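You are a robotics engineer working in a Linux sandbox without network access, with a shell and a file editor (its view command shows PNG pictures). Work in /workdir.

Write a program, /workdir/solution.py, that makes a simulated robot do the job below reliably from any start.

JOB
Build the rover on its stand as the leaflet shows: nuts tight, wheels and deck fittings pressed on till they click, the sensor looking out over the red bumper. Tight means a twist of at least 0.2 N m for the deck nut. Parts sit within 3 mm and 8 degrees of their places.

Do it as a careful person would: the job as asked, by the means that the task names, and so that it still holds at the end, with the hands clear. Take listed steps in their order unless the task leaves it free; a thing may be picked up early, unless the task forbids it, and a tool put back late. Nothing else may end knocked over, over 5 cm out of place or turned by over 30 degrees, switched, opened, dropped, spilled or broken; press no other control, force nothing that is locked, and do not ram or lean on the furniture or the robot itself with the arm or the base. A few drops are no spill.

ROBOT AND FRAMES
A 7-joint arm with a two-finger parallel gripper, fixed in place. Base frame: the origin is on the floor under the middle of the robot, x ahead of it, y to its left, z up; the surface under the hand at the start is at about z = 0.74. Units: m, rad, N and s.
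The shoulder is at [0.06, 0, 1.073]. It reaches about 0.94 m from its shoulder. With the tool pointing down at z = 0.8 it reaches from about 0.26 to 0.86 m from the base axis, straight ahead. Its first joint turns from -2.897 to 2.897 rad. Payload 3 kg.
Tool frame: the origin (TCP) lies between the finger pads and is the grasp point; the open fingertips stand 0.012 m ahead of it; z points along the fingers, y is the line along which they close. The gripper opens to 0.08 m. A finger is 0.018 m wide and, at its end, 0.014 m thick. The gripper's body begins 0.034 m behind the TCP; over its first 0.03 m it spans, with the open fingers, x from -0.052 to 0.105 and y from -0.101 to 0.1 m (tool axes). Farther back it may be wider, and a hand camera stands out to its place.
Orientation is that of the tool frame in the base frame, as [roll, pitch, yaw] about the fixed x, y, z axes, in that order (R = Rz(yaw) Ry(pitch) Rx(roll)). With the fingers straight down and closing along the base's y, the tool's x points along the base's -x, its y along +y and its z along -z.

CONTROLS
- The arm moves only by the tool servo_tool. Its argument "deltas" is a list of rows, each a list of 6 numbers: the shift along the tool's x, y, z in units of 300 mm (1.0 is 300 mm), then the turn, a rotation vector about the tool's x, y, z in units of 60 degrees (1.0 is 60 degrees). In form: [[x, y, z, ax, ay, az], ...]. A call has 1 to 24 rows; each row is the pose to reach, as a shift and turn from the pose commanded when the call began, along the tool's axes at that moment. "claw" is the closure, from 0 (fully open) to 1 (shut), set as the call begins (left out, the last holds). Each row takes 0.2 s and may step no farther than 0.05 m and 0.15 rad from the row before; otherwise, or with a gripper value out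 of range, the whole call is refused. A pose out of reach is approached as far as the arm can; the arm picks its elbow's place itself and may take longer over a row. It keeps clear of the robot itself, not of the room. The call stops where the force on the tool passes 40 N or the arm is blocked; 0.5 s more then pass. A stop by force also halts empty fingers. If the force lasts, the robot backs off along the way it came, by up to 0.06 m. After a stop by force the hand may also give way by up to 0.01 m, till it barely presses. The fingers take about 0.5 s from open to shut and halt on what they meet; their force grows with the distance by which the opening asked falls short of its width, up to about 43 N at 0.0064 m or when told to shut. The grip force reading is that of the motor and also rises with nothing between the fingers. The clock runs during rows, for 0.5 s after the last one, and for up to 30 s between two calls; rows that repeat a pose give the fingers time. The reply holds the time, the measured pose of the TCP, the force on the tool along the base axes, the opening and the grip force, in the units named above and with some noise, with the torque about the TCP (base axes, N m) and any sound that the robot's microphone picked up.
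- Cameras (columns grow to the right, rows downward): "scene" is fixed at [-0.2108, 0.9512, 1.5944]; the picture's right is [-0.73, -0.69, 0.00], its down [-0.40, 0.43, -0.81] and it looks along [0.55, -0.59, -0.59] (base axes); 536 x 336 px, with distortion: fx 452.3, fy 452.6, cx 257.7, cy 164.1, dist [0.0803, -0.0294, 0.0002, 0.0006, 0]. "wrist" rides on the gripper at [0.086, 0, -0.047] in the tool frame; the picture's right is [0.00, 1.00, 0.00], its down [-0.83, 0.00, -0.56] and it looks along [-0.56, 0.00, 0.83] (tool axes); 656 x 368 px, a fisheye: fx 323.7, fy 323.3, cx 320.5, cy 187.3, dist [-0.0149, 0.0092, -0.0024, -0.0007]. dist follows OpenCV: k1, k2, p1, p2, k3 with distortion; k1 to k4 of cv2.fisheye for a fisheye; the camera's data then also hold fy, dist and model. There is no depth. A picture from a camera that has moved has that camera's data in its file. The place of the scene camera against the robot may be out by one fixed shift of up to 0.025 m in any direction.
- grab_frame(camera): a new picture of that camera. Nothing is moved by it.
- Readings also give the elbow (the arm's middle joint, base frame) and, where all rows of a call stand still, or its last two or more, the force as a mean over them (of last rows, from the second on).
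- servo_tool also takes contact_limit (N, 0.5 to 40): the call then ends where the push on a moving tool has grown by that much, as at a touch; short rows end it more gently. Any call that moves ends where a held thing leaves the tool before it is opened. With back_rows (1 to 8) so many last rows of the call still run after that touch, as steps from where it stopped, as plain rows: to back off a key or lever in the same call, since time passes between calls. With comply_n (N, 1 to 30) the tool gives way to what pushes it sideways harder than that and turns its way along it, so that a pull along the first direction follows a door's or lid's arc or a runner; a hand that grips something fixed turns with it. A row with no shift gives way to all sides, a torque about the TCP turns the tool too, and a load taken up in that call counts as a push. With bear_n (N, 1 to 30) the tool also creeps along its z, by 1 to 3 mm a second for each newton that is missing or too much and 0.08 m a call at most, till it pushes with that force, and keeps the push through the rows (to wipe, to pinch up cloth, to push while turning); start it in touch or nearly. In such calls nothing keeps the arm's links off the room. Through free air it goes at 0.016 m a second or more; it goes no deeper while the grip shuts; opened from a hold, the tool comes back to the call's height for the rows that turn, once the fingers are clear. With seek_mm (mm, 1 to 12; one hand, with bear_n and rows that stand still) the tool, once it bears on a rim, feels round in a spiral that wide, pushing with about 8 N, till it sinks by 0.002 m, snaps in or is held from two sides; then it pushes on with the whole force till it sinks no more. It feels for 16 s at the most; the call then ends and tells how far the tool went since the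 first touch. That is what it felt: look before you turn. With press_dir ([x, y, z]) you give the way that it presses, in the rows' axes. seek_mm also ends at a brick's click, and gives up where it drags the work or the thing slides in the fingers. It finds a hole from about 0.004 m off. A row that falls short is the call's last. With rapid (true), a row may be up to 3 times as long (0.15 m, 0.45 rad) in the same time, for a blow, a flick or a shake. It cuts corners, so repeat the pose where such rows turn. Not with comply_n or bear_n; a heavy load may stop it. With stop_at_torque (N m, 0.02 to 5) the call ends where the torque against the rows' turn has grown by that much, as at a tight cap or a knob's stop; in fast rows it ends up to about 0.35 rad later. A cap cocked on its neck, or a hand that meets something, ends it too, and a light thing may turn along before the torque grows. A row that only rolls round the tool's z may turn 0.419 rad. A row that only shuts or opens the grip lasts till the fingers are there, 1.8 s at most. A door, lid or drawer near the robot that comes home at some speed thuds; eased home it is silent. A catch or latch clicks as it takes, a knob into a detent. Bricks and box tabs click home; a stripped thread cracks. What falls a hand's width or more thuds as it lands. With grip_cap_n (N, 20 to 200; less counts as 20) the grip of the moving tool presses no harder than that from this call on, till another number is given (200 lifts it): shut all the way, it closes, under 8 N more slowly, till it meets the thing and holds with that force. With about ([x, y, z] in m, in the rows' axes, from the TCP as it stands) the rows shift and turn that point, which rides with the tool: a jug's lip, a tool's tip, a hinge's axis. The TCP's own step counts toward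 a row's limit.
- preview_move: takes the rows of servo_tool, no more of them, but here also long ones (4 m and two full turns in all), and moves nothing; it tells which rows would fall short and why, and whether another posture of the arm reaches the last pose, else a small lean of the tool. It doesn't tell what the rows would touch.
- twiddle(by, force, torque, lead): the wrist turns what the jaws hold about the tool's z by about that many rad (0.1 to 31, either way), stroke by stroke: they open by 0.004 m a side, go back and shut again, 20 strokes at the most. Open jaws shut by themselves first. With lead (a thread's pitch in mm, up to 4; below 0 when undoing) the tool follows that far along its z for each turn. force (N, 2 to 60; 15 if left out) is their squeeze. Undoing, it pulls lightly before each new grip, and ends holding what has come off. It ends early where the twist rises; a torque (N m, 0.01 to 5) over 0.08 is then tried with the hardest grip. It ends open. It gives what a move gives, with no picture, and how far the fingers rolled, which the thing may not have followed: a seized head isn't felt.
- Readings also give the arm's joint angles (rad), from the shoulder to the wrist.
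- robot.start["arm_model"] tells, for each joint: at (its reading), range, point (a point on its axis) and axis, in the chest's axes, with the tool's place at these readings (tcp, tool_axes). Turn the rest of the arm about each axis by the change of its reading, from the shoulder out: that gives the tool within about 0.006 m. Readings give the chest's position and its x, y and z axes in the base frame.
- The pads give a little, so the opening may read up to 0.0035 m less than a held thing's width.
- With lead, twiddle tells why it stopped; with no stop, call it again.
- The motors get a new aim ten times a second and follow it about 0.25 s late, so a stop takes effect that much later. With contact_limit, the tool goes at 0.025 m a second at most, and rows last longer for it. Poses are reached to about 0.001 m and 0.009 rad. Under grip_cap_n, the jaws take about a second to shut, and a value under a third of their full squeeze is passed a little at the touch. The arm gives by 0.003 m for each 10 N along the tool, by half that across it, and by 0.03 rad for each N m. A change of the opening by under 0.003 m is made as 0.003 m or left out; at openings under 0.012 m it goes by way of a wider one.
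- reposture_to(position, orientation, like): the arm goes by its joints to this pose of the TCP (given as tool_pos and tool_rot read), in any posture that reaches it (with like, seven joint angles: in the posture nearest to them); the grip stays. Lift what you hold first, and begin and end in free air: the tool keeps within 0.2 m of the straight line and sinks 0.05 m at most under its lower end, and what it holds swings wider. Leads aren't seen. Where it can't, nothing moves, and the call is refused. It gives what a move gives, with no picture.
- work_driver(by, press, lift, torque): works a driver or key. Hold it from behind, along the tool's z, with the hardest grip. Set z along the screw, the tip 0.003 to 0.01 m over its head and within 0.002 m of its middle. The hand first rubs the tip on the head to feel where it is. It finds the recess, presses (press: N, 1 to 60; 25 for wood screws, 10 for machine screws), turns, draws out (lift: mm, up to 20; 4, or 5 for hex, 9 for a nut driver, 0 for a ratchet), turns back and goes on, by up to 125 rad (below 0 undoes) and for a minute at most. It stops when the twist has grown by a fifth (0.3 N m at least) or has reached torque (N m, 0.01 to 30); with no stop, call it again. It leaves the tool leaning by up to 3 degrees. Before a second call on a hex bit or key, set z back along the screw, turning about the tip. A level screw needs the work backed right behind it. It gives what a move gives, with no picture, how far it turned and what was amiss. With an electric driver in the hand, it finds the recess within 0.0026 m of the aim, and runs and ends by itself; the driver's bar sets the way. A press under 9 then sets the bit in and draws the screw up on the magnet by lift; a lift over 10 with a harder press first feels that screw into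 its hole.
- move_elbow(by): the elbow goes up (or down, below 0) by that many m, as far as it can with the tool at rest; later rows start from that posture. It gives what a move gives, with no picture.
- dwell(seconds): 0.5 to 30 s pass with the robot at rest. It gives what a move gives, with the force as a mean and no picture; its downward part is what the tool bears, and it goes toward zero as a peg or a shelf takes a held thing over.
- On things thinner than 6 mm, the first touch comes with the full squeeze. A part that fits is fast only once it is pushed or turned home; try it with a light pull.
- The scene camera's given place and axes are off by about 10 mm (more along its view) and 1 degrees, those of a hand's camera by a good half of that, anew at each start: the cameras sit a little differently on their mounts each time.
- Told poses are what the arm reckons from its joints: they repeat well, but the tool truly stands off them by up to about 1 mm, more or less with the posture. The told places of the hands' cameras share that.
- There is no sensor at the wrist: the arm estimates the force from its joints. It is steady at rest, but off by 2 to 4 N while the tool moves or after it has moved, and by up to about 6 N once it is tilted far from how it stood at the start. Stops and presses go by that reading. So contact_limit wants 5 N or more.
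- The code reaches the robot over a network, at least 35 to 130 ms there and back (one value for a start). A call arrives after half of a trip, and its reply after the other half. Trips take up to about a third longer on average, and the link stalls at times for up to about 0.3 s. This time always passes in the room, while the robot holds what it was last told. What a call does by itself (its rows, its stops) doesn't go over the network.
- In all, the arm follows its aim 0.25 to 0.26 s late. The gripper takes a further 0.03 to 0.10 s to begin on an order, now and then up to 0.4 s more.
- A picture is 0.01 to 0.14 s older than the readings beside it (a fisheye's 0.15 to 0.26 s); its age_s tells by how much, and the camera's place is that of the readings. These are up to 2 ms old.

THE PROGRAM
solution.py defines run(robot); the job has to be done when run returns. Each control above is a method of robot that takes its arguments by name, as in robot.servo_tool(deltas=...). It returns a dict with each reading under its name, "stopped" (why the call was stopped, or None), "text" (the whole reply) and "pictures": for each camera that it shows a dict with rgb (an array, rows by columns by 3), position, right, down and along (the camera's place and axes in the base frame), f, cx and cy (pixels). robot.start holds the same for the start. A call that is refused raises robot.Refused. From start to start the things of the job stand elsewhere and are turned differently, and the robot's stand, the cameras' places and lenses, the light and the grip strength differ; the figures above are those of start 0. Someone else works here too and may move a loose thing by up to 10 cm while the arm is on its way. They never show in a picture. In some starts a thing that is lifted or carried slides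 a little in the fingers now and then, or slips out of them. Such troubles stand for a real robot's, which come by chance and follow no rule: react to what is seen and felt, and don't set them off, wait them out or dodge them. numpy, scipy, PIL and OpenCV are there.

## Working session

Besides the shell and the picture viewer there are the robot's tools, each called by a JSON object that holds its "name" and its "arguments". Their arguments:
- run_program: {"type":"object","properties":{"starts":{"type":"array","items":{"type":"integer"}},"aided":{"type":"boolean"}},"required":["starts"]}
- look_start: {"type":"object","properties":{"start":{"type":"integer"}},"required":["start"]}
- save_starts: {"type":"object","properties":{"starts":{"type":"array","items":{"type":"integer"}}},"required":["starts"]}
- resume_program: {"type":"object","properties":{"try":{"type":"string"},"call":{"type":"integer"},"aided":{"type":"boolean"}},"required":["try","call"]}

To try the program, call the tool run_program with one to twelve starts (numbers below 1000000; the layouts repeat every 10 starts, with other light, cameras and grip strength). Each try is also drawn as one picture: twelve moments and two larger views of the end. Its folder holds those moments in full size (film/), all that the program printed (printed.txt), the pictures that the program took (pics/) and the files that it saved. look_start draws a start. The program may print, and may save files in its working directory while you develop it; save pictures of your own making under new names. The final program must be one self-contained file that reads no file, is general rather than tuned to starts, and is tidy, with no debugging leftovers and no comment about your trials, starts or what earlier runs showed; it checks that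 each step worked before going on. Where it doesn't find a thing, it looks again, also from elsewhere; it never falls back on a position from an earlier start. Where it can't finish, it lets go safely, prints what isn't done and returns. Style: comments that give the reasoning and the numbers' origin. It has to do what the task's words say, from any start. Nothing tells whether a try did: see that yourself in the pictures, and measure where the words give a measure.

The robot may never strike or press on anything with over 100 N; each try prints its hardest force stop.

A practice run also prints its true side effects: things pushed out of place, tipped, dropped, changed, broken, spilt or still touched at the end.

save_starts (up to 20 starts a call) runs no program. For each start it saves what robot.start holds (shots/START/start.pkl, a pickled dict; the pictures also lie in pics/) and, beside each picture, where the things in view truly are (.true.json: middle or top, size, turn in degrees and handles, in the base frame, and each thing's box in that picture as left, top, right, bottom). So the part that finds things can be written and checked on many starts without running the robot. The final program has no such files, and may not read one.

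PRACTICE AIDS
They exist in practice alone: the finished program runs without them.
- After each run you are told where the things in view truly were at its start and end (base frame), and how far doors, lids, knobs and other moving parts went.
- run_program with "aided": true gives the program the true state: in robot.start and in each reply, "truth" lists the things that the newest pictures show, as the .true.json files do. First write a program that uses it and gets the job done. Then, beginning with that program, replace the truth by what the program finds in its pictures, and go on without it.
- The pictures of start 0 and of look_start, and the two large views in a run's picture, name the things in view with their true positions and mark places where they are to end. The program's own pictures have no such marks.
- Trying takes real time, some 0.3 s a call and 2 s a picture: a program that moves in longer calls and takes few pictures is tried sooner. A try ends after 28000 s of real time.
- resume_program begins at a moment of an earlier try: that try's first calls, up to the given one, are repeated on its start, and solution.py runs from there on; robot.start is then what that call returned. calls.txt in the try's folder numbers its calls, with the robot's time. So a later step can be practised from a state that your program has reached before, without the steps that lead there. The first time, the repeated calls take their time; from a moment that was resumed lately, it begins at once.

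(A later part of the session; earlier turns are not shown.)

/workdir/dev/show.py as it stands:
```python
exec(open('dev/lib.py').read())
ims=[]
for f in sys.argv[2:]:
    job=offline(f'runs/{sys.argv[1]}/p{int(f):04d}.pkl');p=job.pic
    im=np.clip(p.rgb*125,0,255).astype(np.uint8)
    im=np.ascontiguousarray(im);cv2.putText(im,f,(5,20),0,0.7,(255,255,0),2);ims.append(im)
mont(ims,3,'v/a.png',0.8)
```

```bash
cd /workdir && cut -c1-240 runs/014_start0/log.txt | grep -v "deltas=1 claw\|CHECKPOINT.*hover\| in$" | head -130
```

```text
[373 t611 c3] confirm nut [0.44] [-0.21 -0.56  0.  ] [-0.    0.   -3.24] truth deck nut off [-0.   0.5  0.5] yaw -37.0 tilt 0
[375 t616 c3] gripped nut 0.0249 0.0255 [ 0.23 -0.9   0.02] [0.03 0.17 0.01] [ 0.7 -1.8  1.9]
[379 t623 c3] in hand 0.2763 [-0.2  -0.23 -0.09] [-0.01  0.2   0.  ] truth deck nut off [-0.5  0.7  0.6] yaw -22.0 tilt 1 0.0249
[379 t623 c3] rover 0.7463 241.2837 [0.38 0.03 0.  ] [ 0.    0.   -0.12] truth rover deck off [-0.3  0.6  0.1] yaw -91.0 tilt 0
[381 t626 c3]     servo_tool deltas=9 contact_limit=10 F [-0.9, -2.4, 2.9] M [0.04, -0.19, 0.21] w 0.0249 ['stopped in row 6: TOUCH']
[381 t626 c3] touch 6.5051 [ 0.69 -0.03  0.  ] [-0.06 -0.2  -0.12]
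[384 t691 c3]     twiddle by=31 force=20 torque=0.45 lead=1 F [0.5, -1.6, 1.6] M [0.19, -0.13, -0.06] w 0.0394 ['fingers rolled: 18.151', 'strokes: 7']
[384 t691 c3] twiddle [0.4026 0.1815 0.8379] [0.396, 0.061, 0.087, 2.756, -0.014, 0.339, 1.672]
[385 t753 c3]     twiddle by=31 force=20 torque=0.45 lead=1 F [-0.7, -2.2, 1.2] M [0.0, -0.19, -0.01] w 0.0391 ['fingers rolled: 15.708', 'strokes: 6']
[385 t753 c3] twiddle [0.4026 0.1812 0.8352] [0.374, 0.07, 0.108, 2.758, -0.023, 0.323, 1.688]
[386 t802 c3]     twiddle by=31 force=20 torque=0.45 lead=1 F [-0.1, -1.4, 0.2] M [0.0, -0.16, 0.06] w 0.0394 ['fingers rolled: 8.36', 'strokes: 5', 'stopped: the twist at the wrist rose to the torque asked for']
[386 t802 c3] twiddle [0.4022 0.1808 0.8354] [0.286, 0.068, 0.19, 2.766, -0.038, 0.307, 0.628]
[390 t806 c3] curve 0.012 0.141 [0.2, 0.0, 0.19] [0.0, -2.1, 1.5] 0.0244
[391 t807 c3] curve 0.012 0.15 [0.05, -0.28, 0.23] [-0.7, -1.5, 0.1] 0.0244
[392 t808 c3] curve 0.012 0.161 [0.09, -0.26, 0.4] [0.9, -2.7, 0.0] 0.0244
[393 t810 c3] curve 0.012 0.169 [0.05, -0.16, 0.47] [-0.3, -2.2, 0.8] 0.0244
[394 t811 c3] curve 0.012 0.18 [0.1, -0.05, 0.43] [0.6, -1.2, 0.1] 0.0244
[395 t812 c3] curve 0.012 0.19 [0.05, -0.24, 0.54] [-0.2, -1.9, 0.1] 0.0244
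[396 t813 c3] curve 0.03 0.225 [-0.02, -0.01, 0.45] [1.7, 0.0, 1.7] 0.0244
[397 t814 c3] curve 0.03 0.253 [0.09, -0.17, 0.53] [1.0, -2.6, 1.9] 0.0244
[398 t815 c3] curve 0.03 0.284 [0.04, -0.13, 0.43] [0.3, -0.8, 1.1] 0.0244
[399 t816 c3] curve 0.03 0.321 [0.06, -0.22, 0.44] [1.2, -1.1, 0.9] 0.0246
[400 t818 c3] curve 0.1 0.431 [0.2, -0.15, 0.32] [0.0, -1.4, 0.5] 0.0249
[401 t819 c3] curve 0.1 0.511 [-0.01, -0.12, 0.28] [-0.1, -1.5, 1.1] 0.0249
[402 t820 c3] curve 0.1 0.613 [0.16, -0.19, 0.21] [-0.3, -2.1, 1.0] 0.0249
[406 t823 c4] seated 0.2498 [ 0.22 -0.3   0.71] [-0.1  -0.36  0.  ] truth deck nut off [-0.2  1.5  0. ] yaw -59.0 tilt 0
[408 t825 c4] rover 0.9276 246.5764 [0.04 0.44 0.  ] [ 0.    0.   -0.71] truth rover deck off [-0.3  1.4  0.1] yaw -92.0 tilt 0
[409 t827 c4] == CHECKPOINT 409 nut
[411 t833 c6] confirm wheel [0.53, 0.38] [-0.26 -0.48 -0.15] [-0.11 -1.09 -0.  ] truth rover wheel off [-1.   1.2 -0.1] yaw 30.0 tilt 90
[413 t838 c6] gripped wheel 0.0548 0.056 [-0.32 -0.53  0.08] [ 0.2  -0.47 -0.29] [-1.3 -0.3  1.5]
[417 t843 c6] in hand 0.631 [-1.38 -0.29  0.69] [0.   0.33 0.04] truth rover wheel off [-0.1  1.7  0. ] yaw -2.0 tilt 90 0.0548
[417 t843 c6] rover 0.7776 63.2512 [0.88 0.41 0.  ] [ 0.    0.   -0.12] truth rover deck off [-1.2  1.   0.1] yaw -92.0 tilt 0
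[419 t847 c6]     servo_tool deltas=8 contact_limit=10 F [-0.7, 9.0, 1.5] M [0.1, -0.13, 0.22] w 0.0548 ['heard: snap']
[419 t847 c6] touch -2.6865 [-0.    0.53 -0.51] [-0.08 -0.28 -0.84]
[420 t848 c6] unloaded -2.2733 [-1.4  1.9  0.6]
[424 t852 c7] seated 0.424 [ 0.14 -0.86 -0.97] [ 0.64  1.   -0.02] truth rover wheel off [-0.3  2.3  0.1] yaw 4.0 tilt 91
[425 t853 c7] == CHECKPOINT 425 wheel
[427 t858 c8] confirm wheel [0.55, 0.41] [-0.26 -0.44  0.41] [ 0.12 -0.8   0.  ] truth rover wheel off [-0.1  0.4 -0.2] yaw 8.0 tilt 90
[429 t864 c8] gripped wheel 0.0548 0.056 [-0.87 -0.54  0.03] [ 0.32 -0.17 -0.16] [-0.7 -0.8  1.2]
[433 t869 c8] in hand 0.5588 [-1.73 -0.01  0.86] [0.   1.04 0.04] truth rover wheel off [ 0.1  2.2 -0.8] yaw -3.0 tilt 90 0.0548
[433 t869 c8] rover 0.2728 5.0 [ 0.13 -0.25 -0.  ] [-0.   -0.    0.22] truth rover deck off [-0.3  1.2  0.1] yaw -91.0 tilt 0
[435 t872 c8]     servo_tool deltas=8 contact_limit=10 F [2.7, -1.0, 0.5] M [-0.06, -0.24, 0.13] w 0.0548 ['stopped in row 5: TOUCH']
[435 t872 c8] touch 8.2622 [-0.   -1.15 -0.8 ] [-0.07  0.06  0.08]
[436 t876 c8]     servo_tool deltas=2 bear_n=25 seek_mm=3 press_dir=[-1.     0.001  0.002] F [1.1, -5.2, 0.5] M [0.26, -0.27, 0.03] w 0.0548 ['the tool went since the first touch: [0.0006, 0.0012, 0.0005]', 'heard: snap', 'stopped in row 2:
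[436 t876 c8] seek -0.5645 [-0.   -1.73 -0.79] [-0.19  1.55 -0.27]
[440 t880 c8] seated 0.6163 [ 1.99 -0.74 -0.14] [0.92 0.51 1.4 ] truth rover wheel off [-2.   1.1 -0.1] yaw 3.0 tilt 91
[441 t882 c8] == CHECKPOINT 441 wheel
[443 t885 c9] confirm wheel [0.55, 0.43] [ 2.44 -0.36  0.17] [ 0.11 -0.14  0.  ] truth rover wheel off [ 0.3  0.5 -0.1] yaw 8.0 tilt 90
[445 t890 c9] gripped wheel 0.0548 0.056 [ 0.63 -0.54  0.03] [0.21 0.28 0.34] [ 0.  -1.6  2.2]
[449 t895 c10] in hand 0.5649 [-1.8  -0.06  1.12] [-0.    1.16 -0.07] truth rover wheel off [ 0.2  2.  -1.3] yaw -1.0 tilt 90 0.0548
[449 t895 c10] rover 0.0 0 [0. 0. 0.] [0. 0. 0.] truth rover deck off [-1.2  0.   0.1] yaw -92.0 tilt 0
[451 t899 c10]     servo_tool deltas=8 contact_limit=10 F [0.4, -1.9, 0.4] M [0.09, -0.13, 0.01] w 0.0548 ['stopped in row 7: TOUCH']
[451 t899 c10] touch 4.291 [ 0.   -0.53 -0.09] [0.33 0.29 0.42]
[452 t901 c10]     servo_tool deltas=10 contact_limit=18 F [2.2, -5.5, 0.3] M [0.04, -0.24, 0.14] w 0.0548 ['heard: snap', 'stopped in row 10: TOUCH']
[452 t901 c10] press 18 -2.6301 [ 0.   -0.99 -0.48] [-0.06  0.35 -0.67]
[456 t904 c10] seated 0.5896 [ 1.4  -0.97 -2.49] [0.94 1.26 4.23] truth rover wheel off [-1.1 -1.1  0.1] yaw 4.0 tilt 91
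[457 t906 c10] == CHECKPOINT 457 wheel
[459 t910 c11] confirm wheel [0.56, 0.41] [-3.02 -0.17 -0.01] [-0.01 -0.7  -0.  ] truth rover wheel off [-0.8  1.3  0.2] yaw 30.0 tilt 90
[461 t916 c11] gripped wheel 0.0548 0.056 [ 0.3  -0.7  -0.81] [ 0.09 -0.22 -0.13] [-1.3 -3.2  2.7]
[465 t921 c12] in hand 0.5922 [-1.43  0.09  0.61] [ 0.    0.08 -0.08] truth rover wheel off [ 0.   2.3 -0.5] yaw -3.0 tilt 90 0.0548
[465 t921 c12] rover 0.9493 47.9999 [ 0.17 -0.95 -0.  ] [-0.  -0.   0.9] truth rover deck off [-0.3  0.8  0.1] yaw -91.0 tilt 0
[467 t925 c12]     servo_tool deltas=8 contact_limit=10 F [-0.2, 1.5, -0.2] M [-0.09, -0.28, 0.07] w 0.0548 ['heard: snap', 'stopped in row 8: TOUCH']
[467 t925 c12] touch -1.6514 [-0.   -0.07 -0.51] [ 0.16 -0.52  0.23]
[471 t928 c12] seated 0.4202 [-0.05 -1.12 -0.58] [0.85 0.4  0.02] truth rover wheel off [-0.5  2.   0.3] yaw 3.0 tilt 91
[472 t930 c12] == CHECKPOINT 472 wheel
[475 t938 c15] confirm control unit [0.43] [-0.23 -0.13  0.33] [ 0.   -0.02 -0.09] truth control unit off [-0.4  0.7  1. ] yaw 80.0 tilt 0
[477 t944 c15] gripped control unit 0.0557 0.056 [0.19 0.12 0.45] [ 0.01  0.09 -0.24] [ 0.3 -0.2  1.8]
[480 t948 c16] in hand 0.6305 [ 0.6   0.93 -1.07] [-0.04 -2.66  0.08] truth control unit off [0.5 1.  1.3] yaw 80.0 tilt 0 0.0557
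[482 t951 c16]     servo_tool deltas=4 contact_limit=7 F [-4.2, -0.2, 2.5] M [-0.11, -0.52, 0.01] w 0.0557 ['stopped in row 4: TOUCH']
[482 t951 c16] put [-0.63 -0.25  0.34] [-0.01  0.1   0.04]
[486 t955 c16] == CHECKPOINT 486 control unit
[488 t958 c16] confirm control unit [0.44] [ 0.38 -1.33 -0.2 ] [ 0.   -0.04 -0.04] truth control unit off [-0.1  0.9  0.3] yaw 80.0 tilt 0
[490 t963 c17] gripped control unit 0.0554 0.056 [ 0.24 -0.51  0.31] [-0.08 -0.04  0.19] [ 0.7 -2.4  2.1]
[494 t968 c17] in hand 0.2951 [ 0.25  0.93 -0.39] [-0.12 -0.1   0.15] truth control unit off [-0.7  1.5  0.9] yaw 89.0 tilt 0 0.0554
[494 t968 c17] rover 0.8403 100.6196 [-0.65  0.88  0.  ] [ 0.    0.   -0.29] truth rover deck off [0.3 0.9 0.1] yaw -92.0 tilt 0
[496 t971 c17]     servo_tool deltas=9 contact_limit=10 F [-1.5, -2.8, 3.8] M [-0.06, -0.23, -0.03] w 0.0554 ['stopped in row 4: TOUCH']
[496 t971 c17] touch 15.0981 [-0.3  -0.11  0.  ] [-0.03  0.02  0.13]
[497 t974 c17]     servo_tool deltas=2 bear_n=25 seek_mm=3 press_dir=[ 0. -0.  1.] F [-3.3, -1.0, 2.5] M [0.03, -0.48, 0.04] w 0.0554 ['the tool went since the first touch: [-0.0003, 0.0001, -0.014]', 'heard: snap', 'stopped in row 2: it sa
[497 t974 c17] seek 0.8987 [ 0.23  0.16 -0.  ] [0.27 0.14 0.13]
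[501 t978 c17] seated 0.0 [ 0.08 -0.73  0.93] [ 0.25  0.36 -0.29] truth control unit off [-0.7  0.6  0.1] yaw 88.0 tilt 0
[502 t980 c17] == CHECKPOINT 502 control unit
[504 t984 c20] confirm beacon [0.71] [-1.28 -0.03  0.26] [-0.01  2.61  0.  ] truth beacon light off [0.5 1.6 0.3] yaw -161.0 tilt 90
[506 t989 c20] gripped beacon 0.0148 0.016 [-0.01  0.68 -0.13] [ 0.21 -0.01  0.01] [ 0.1 -1.5  1.5]
[510 t994 c20] in hand 0.8386 [-0.22 -0.14 -0.22] [0.   1.58 0.05] truth beacon light off [-0.1  2.   0.6] yaw -11.0 tilt 90 0.0148
[512 t998 c20]     servo_tool deltas=4 contact_limit=7 F [0.6, -0.3, 0.6] M [0.05, -0.09, 0.14] w 0.0148 ['stopped in row 4: TOUCH']
[512 t998 c20] put [-0.02 -0.46 -0.15] [-0.13  0.02 -0.09]
[516 t1002 c20] == CHECKPOINT 516 beacon
[519 t1011 c23] confirm beacon [0.69] [ 2.47 -0.04 -0.69] [-0.01  0.04 -0.  ] truth beacon light off [0.8 1.5 0.3] yaw -13.0 tilt 90
[521 t1016 c23] gripped beacon 0.0151 0.016 [-0.29 -0.1   0.53] [ 0.21  0.18 -0.17] [0.8 0.2 1.6]
[526 t1030 c23] in hand 0.7118 [-4.09 -0.01  0.58] [-0.06 -0.41  0.04] truth beacon light off [-4.   1.7 -0.1] yaw -27.0 tilt 1 0.0151
[528 t1033 c23]     servo_tool deltas=4 contact_limit=7 F [-2.7, -1.8, 3.4] M [0.09, -0.44, -0.12] w 0.0151 ['stopped in row 4: TOUCH']
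[528 t1033 c23] put [ 0.72  0.33 -1.39] [-0.19 -0.26  0.29]
[532 t1037 c23] == CHECKPOINT 532 beacon
[535 t1044 c25] confirm beacon [0.71] [ 1.99 -0.34 -0.01] [ 0.01  0.01 -2.82] truth beacon light off [-0.6  0.5  0.4] yaw -27.0 tilt 0
[537 t1049 c25] gripped beacon 0.0148 0.016 [ 0.32 -0.16 -0.21] [ 0.09  0.25 -0.25] [-1.3 -2.9  0.7]
[541 t1055 c25] in hand 0.8215 [-0.75  0.03 -0.2 ] [-0.01 -3.11 -0.  ] truth beacon light off [-0.3  0.9  0.7] yaw 4.0 tilt 0 0.0148
[541 t1055 c25] rover 0.7484 136.7683 [ 0.15 -0.35  0.  ] [ 0.    0.   -0.17] truth rover deck off [-0.8  0.3  0.1] yaw -92.0 tilt 0
[543 t1058 c25]     servo_tool deltas=7 contact_limit=10 F [-1.7, -1.5, 2.5] M [-0.03, -0.21, 0.08] w 0.0148 ['stopped in row 5: TOUCH']
[543 t1058 c25] touch 6.8056 [ 0.43 -0.09  0.  ] [0.18 0.13 0.07]
[544 t1062 c25]     servo_tool deltas=2 bear_n=25 seek_mm=3 press_dir=[-0.007  0.003  1.   ] F [-1.0, -2.6, 4.0] M [0.15, -0.08, 0.04] w 0.0148 ['the tool went since the first touch: [0.0, -0.0001, -0.0061]', 'heard: snap', 'stopped in row 
[544 t1062 c25] seek 0.3057 [ 0.44 -0.08  0.  ] [ 0.35 -0.16  0.18]
[548 t1065 c26] seated 0.5817 [-0.93  0.94 -0.07] [0.94 1.94 0.  ] truth beacon light off [-0.8  0.7 -0.1] yaw 4.0 tilt 0
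[549 t1066 c26] == CHECKPOINT 549 beacon
[549 t1066 c27] Traceback (most recent call last):
  File "solution.py", line 1745, in run
    exec(SCRIPT, {**globals(), "job": job, "arm": job.arm, "scene": job.scene})
    ~~~~^^^^^^^^^^^^^^^^^^^^^^^^^^^^^^^^^^^^^^^^^^^^^^^^^^^^^^^^^^^^^^^^^^^^^^^
  File "<string>", line 1, in <module>
  File "solution.py", line 1637, in run
    self.advance(step)
    ~~~~~~~~~~~~^^^^^^
  File "solution.py", line 1627, in advance
    self.take(part, plan[0])
    ~~~~~~~~~^^^^^^^^^^^^^^^
  File "solution.py", line 1509, in take
    arm.travel(part.T @ grasp.hold @ shift(z=-HOVER), scene.room(), grasp.opening, exact=False)
    ~~~~~~~~~~^^^^^^^^^^^^^^^^^^^^^^^^^^^^^^^^^^^^^^^^^^^^^^^^^^^^^^^^^^^^^^^^^^^^^^^^^^^^^^^^^
  File "solution.py", line 1079, in travel
    raise Trouble("there is no clear way")
<run_path>.Trouble: there is no clear way

[549 t1066 c27] end; pictures 28
```

```bash
cd /workdir && python3 dev/show.py 014_start0 417 424 433 449 456 494 501 510 526 535 541 548
```

```text
(no output)
```

View /workdir/v/a.png

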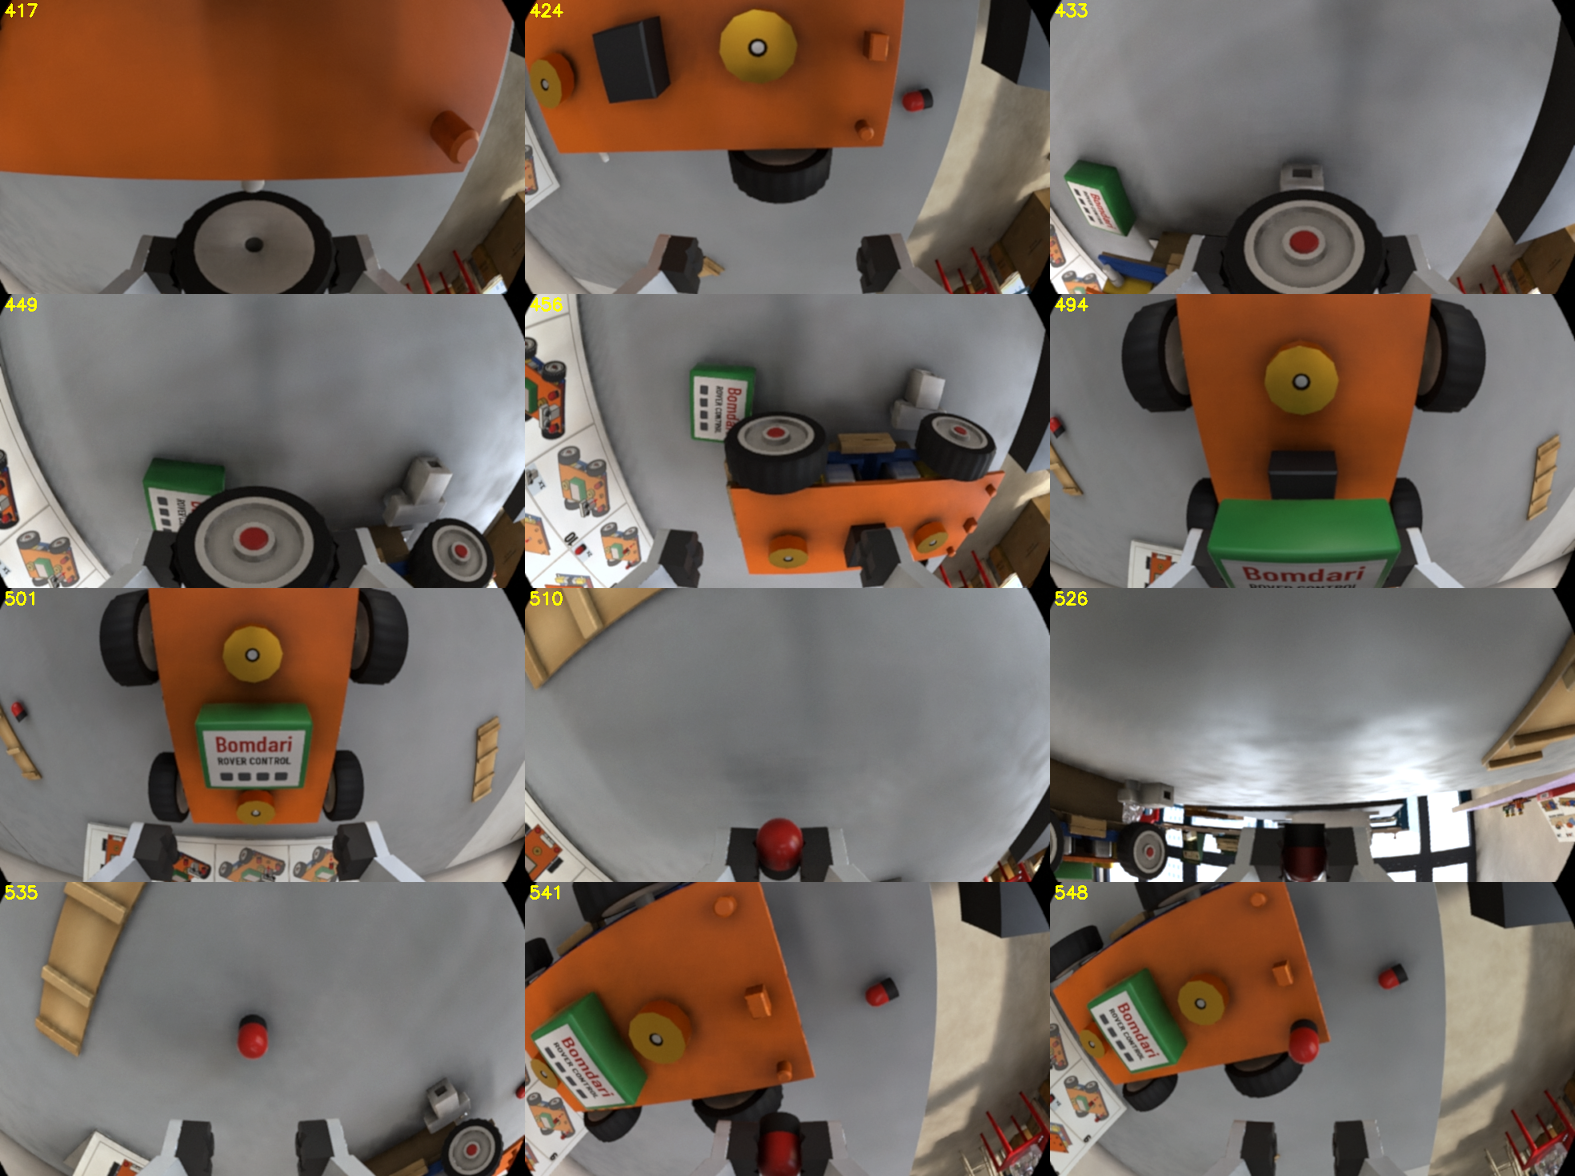

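```bash
cd /workdir; ls; wc -l src/* dev/*.py; cat src/a_geom.py src/b_solid.py
```

```text
dev
pics
runs
shots
solution.py
src
start0
v
    95 src/a_geom.py
   203 src/b_solid.py
   121 src/c_shapes.py
   203 src/d_picture.py
   210 src/e_find.py
   275 src/f_arm.py
   229 src/g_plan.py
   148 src/h_scene.py
   154 src/i_job.py
   113 src/z_dev.py
    43 dev/ba.py
    52 dev/base.py
    14 dev/build.py
     4 dev/ds.py
    20 dev/e1.py
    22 dev/e2.py
    34 dev/e3.py
    25 dev/e4.py
    15 dev/e5.py
   106 dev/kin.py
    29 dev/lib.py
    12 dev/mont.py
    46 dev/pfit.py
    20 dev/rect.py
     1 dev/s.py
     7 dev/show.py
    20 dev/t1.py
    13 dev/t10.py
    13 dev/t11.py
    33 dev/t12.py
    12 dev/t13.py
    24 dev/t2.py
    11 dev/t3.py
    32 dev/t4.py
    30 dev/t5.py
    11 dev/t6.py
     7 dev/t7.py
    22 dev/t8.py
    16 dev/t9.py
    16 dev/truth.py
  2461 total
import functools
import heapq
import itertools
import time

import cv2
import numpy as np
from scipy.spatial.transform import Rotation

# ---------------------------------------------------------------------------
# Poses are 4 x 4 matrices.  Lengths are metres, except in the shape tables.
# ---------------------------------------------------------------------------
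MM = 0.001
DEG = np.pi / 180
EX, EY, EZ = np.eye(3)


def unit(v):
    v = np.asarray(v, float)
    return v / np.maximum(np.linalg.norm(v, axis=-1, keepdims=True), 1e-12)


def pose(p=(0, 0, 0), R=None):
    T = np.eye(4)
    T[:3, 3] = p
    if R is not None:
        T[:3, :3] = R
    return T


def shift(x=0.0, y=0.0, z=0.0):
    return pose((x, y, z))


def turn(vector):
    return pose(R=cv2.Rodrigues(np.asarray(vector, float))[0])


def rot_x(a):
    return turn(a * EX)


def rot_y(a):
    return turn(a * EY)


def rot_z(a):
    return turn(a * EZ)


def inv(T):
    return pose(-T[:3, :3].T @ T[:3, 3], T[:3, :3].T)


def apply(T, points):
    return np.asarray(points, float) @ T[:3, :3].T + T[:3, 3]


def moved(T, offset):
    """T displaced along the base axes."""
    return pose(T[:3, 3] + offset, T[:3, :3])


def rotvec(T):
    return Rotation.from_matrix(T[:3, :3]).as_rotvec()


def gap(A, B):
    """Distance and angle between two poses."""
    D = inv(A) @ B
    return np.linalg.norm(D[:3, 3]), np.linalg.norm(rotvec(D))


def blend(A, B, t):
    D = inv(A) @ B
    return A @ pose(t * D[:3, 3]) @ turn(t * rotvec(D))


def heading(v):
    return np.arctan2(v[1], v[0])


def level(a):
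    return np.array([np.cos(a), np.sin(a), 0.0])


def wrap(a):
    return (a + np.pi) % (2 * np.pi) - np.pi


def frame(z, x, p=(0, 0, 0)):
    """The pose with this z axis whose x axis is as near to x as it can be."""
    z = unit(z)
    x = unit(x - z * (z @ x))
    return pose(p, np.stack([x, np.cross(z, x), z], 1))


# ---------------------------------------------------------------------------
# Solids.  Every thing is a few boxes, rods and balls.  The same shapes serve
# to predict edges in a picture and to keep the hand clear.
# ---------------------------------------------------------------------------
TABLE_Z = 0.7405

# Colours (R, G, B) of upward faces in a picture scaled so that the table is 1, 1, 1.
PAINT = {
    "table": (1.0, 1.0, 1.0),
    "blue": (0.25, 0.5, 1.05),
    "orange": (1.55, 0.66, 0.17),
    "red": (1.4, 0.25, 0.22),
    "yellow": (1.5, 1.15, 0.2),
    "brass": (1.15, 0.78, 0.12),
    "green": (0.2, 0.75, 0.28),
    "wood": (1.3, 1.0, 0.6),
    "black": (0.3, 0.3, 0.3),
    "white": (1.4, 1.4, 1.38),
    "steel": (1.2, 1.2, 1.2),
    "paper": (1.5, 1.5, 1.45),
    "hole": (0.3, 0.3, 0.3),
    "hand": (0.5, 0.5, 0.5),
}
COLOUR = {name: i for i, name in enumerate(PAINT)}
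RGB = np.array(list(PAINT.values()))


class Solid:
    def __init__(self, kind, colour, T, half, bevel=0.0):
        self.kind, self.colour, self.T = kind, COLOUR[colour], T
        self.half, self.bevel = np.asarray(half, float), bevel
        self.radius = np.linalg.norm(self.half)
        self.points = self.skin(np.clip(self.radius / 4, 3 * MM, 10 * MM))

    def distance(self, p):
        """Signed distance of points given in the solid's own frame."""
        if self.kind == "ball":
            return np.linalg.norm(p, axis=-1) - self.half[0]
        if self.kind == "rod":
            q = np.stack([np.hypot(p[..., 0], p[..., 1]), np.abs(p[..., 2])], -1) - self.half[1:]
        else:
            q = np.abs(p) - self.half
        return np.linalg.norm(np.maximum(q, 0), axis=-1) + np.minimum(q.max(-1), 0)

    def hit(self, o, d):
        """Depth (inf for a miss) and normal where the rays from o along d enter."""
        d = np.where(np.abs(d) < 1e-9, 1e-9, d)
        t0, t1 = (-self.half - o) / d, (self.half - o) / d
        near, far = np.minimum(t0, t1), np.maximum(t0, t1)
        normal = -np.sign(d) * np.eye(3)[near.argmax(1)]
        near, far = near.max(1), far.min(1)
        if self.kind != "box":
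            round_axes = np.array([1, 1, self.kind == "ball"])
            e, c = d * round_axes, o * round_axes
            a, b = (e * e).sum(1), e @ c
            root = b * b - a * (c @ c - self.half[0] ** 2)
            width = np.sqrt(np.maximum(root, 0))
            enter, leave = (-b - width) / a, (-b + width) / a
            side = enter >= near
            normal[side] = (c + e[side] * enter[side, None]) / self.half[0]
            near, far = np.maximum(near, enter), np.where(root > 0, np.minimum(far, leave), -1)
        return np.where((near < far) & (near > 0), near, np.inf), normal

    def edges(self, step):
        """Points along the fixed edges, with the normals of the two faces that meet there."""
        rows = [np.zeros((0, 9))]
        if self.kind == "box":
            for a, s, t in itertools.product(range(3), (-1, 1), (-1, 1)):
                along, n1, n2 = np.roll(np.eye(3), -a, 0) * [[1], [s], [t]]
                u = spread(self.half[a] - self.bevel, step)
                p = (n1 + n2) * self.half + np.outer(u, along)
                rows.append(np.hstack([p, np.tile(np.r_[n1, n2], (len(p), 1))]))
        elif self.kind == "rod":
            out = ring(max(12, int(2 * np.pi * self.half[0] / step)))
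            for s in (-1, 1):
                rows.append(np.hstack([(out + s * EZ) * self.half, out, np.tile(s * EZ, (len(out), 1))]))
        return np.vstack(rows)

    def limb(self, eye, step):
        """Points and tangents where the round surface turns away from the eye."""
        r = self.half[0]
        if self.kind == "ball":
            F = frame(eye, np.array([0.6, 0.48, 0.64]))[:3, :3]
            out = ring(int(2 * np.pi * r / step))
            return r * out @ F.T, np.cross(EZ, out) @ F.T
        reach = np.hypot(eye[0], eye[1])
        if self.kind == "box" or reach <= r:
            return np.zeros((0, 3)), np.zeros((0, 3))
        u = np.outer(spread(self.half[2] - self.bevel, step), EZ)
        p = np.vstack([r * level(heading(eye) + s * np.arccos(r / reach)) + u for s in (-1, 1)])
        return p, np.tile(EZ, (len(p), 1))

    def skin(self, step):
        """Points all over the surface, corners included."""
        if self.kind == "box":
            axes = [np.linspace(-h, h, int(2 * h / step) + 2) for h in self.half]
            p = np.stack(np.meshgrid(*axes), -1).reshape(-1, 3)
            return p[(np.abs(p) > self.half - 1e-9).any(1)]
        r, h = self.half[1:]
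        out = ring(max(8, int(2 * np.pi * r / step)))
        if self.kind == "ball":
            return np.vstack([r * (out * np.cos(a) + EZ * np.sin(a)) for a in np.linspace(-1.4, 1.4, 7)])
        side = [r * out + z * EZ for z in np.linspace(-h, h, int(2 * h / step) + 2)]
        ends = [k * ring(max(3, int(2 * np.pi * k / step))) + z * EZ
                for k in np.arange(r - step, 0, -step) for z in (-h, h)]
        return np.vstack(side + ends)


def spread(half, step):
    n = int(2 * half / step + 0.3)
    return (np.arange(n) - (n - 1) / 2) * step


def ring(n):
    a = np.arange(n) * 2 * np.pi / n
    return np.stack([np.cos(a), np.sin(a), 0 * a], 1)


def box(colour, x, y, z, bevel=0.0):
    """Each extent is (from, to) in mm, or one number for -it to +it."""
    low, high = np.array([sorted(e) if np.ndim(e) else (-e, e) for e in (x, y, z)]).T * MM
    return Solid("box", colour, pose((low + high) / 2), (high - low) / 2, bevel * MM)


def rod(colour, radius, axis, span, at=(0, 0, 0), bevel=0.0):
    middle = (np.array(at) + np.mean(span) * axis) * MM
    half = np.array([radius, radius, np.ptp(span) / 2]) * MM
    return Solid("rod", colour, frame(axis, np.roll(axis, 1), middle), half, bevel * MM)


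def ball(colour, radius, at):
    return Solid("ball", colour, pose(np.array(at) * MM), [radius * MM] * 3)


class Shape:
    def __init__(self, *solids):
        self.solids = solids
        self.points = np.vstack([apply(s.T, s.skin(3.5 * MM if s.radius < 0.15 else 10 * MM)) for s in solids])
        low, high = self.points.min(0), self.points.max(0)
        self.middle = (low + high) / 2
        self.radius = np.linalg.norm(self.points - self.middle, axis=1).max()
        self.step = np.clip(self.radius / 20, 1.2 * MM, 3 * MM)
        self.edges = [s.edges(self.step) for s in solids]

    def outline(self, eye):
        """Edge points that face the eye: sharp corner, rounded place, tangent, solid's number."""
        rows = []
        for i, (solid, edges) in enumerate(zip(self.solids, self.edges)):
            e = apply(inv(solid.T), eye)
            p, n1, n2 = np.split(edges, 3, 1)
            f1, f2 = (n1 * (e - p)).sum(1, keepdims=True), (n2 * (e - p)).sum(1, keepdims=True)
            # On a rounded edge the outline lies where the normal is square to the view.
            m = unit(np.where(f1 * f2 < 0, n1 * np.abs(f2) + n2 * np.abs(f1), n1 + n2))
            keep = np.maximum(f1, f2)[:, 0] > 0
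            limb, along = solid.limb(e, self.step)
            sharp = np.vstack([p[keep], limb])
            true = np.vstack([(p + solid.bevel * (m - n1 - n2))[keep], limb])
            along = np.vstack([np.cross(n1, n2)[keep], along]) @ solid.T[:3, :3].T
            rows.append(np.c_[apply(solid.T, sharp), apply(solid.T, true), along, np.full(len(sharp), i)])
        rows = np.vstack(rows)
        return rows[:, 0:3], rows[:, 3:6], rows[:, 6:9], rows[:, 9].astype(int)


class Body:
    """A shape at a pose in the base frame."""

    def __init__(self, shape, T):
        self.shape, self.T = shape, T

    @property
    def middle(self):
        return apply(self.T, self.shape.middle)

    def distance(self, points):
        p = apply(inv(self.T), points)
        return np.min([s.distance(apply(inv(s.T), p)) for s in self.shape.solids], 0)


def cast(bodies, eye, rays):
    """First hit of each ray: depth, colour, normal, and the numbers of the body and its solid."""
    n = len(rays)
    depth = np.where(rays[:, 2] < 0, (TABLE_Z - 0.005 - eye[2]) / np.minimum(rays[:, 2], -1e-6), 9.0)
    colour, normal, owner = np.zeros(n, int), np.tile(EZ, (n, 1)), np.full((n, 2), -1)

    def passing(middle, radius):
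        v = middle - eye
        return np.flatnonzero(rays @ v > np.sqrt(max(v @ v - radius ** 2, 0)) - 1e-9 - (v @ v < radius ** 2))

    for b, body in enumerate(bodies):
        if not len(passing(body.middle, body.shape.radius)):
            continue
        for s, solid in enumerate(body.shape.solids):
            T = body.T @ solid.T
            i = passing(T[:3, 3], solid.radius)
            if len(i):
                t, face = solid.hit((eye - T[:3, 3]) @ T[:3, :3], rays[i] @ T[:3, :3])
                first = t < depth[i]
                i = i[first]
                depth[i], colour[i], owner[i] = t[first], solid.colour, (b, s)
                normal[i] = face[first] @ T[:3, :3].T
    return depth, colour, normal, owner
```

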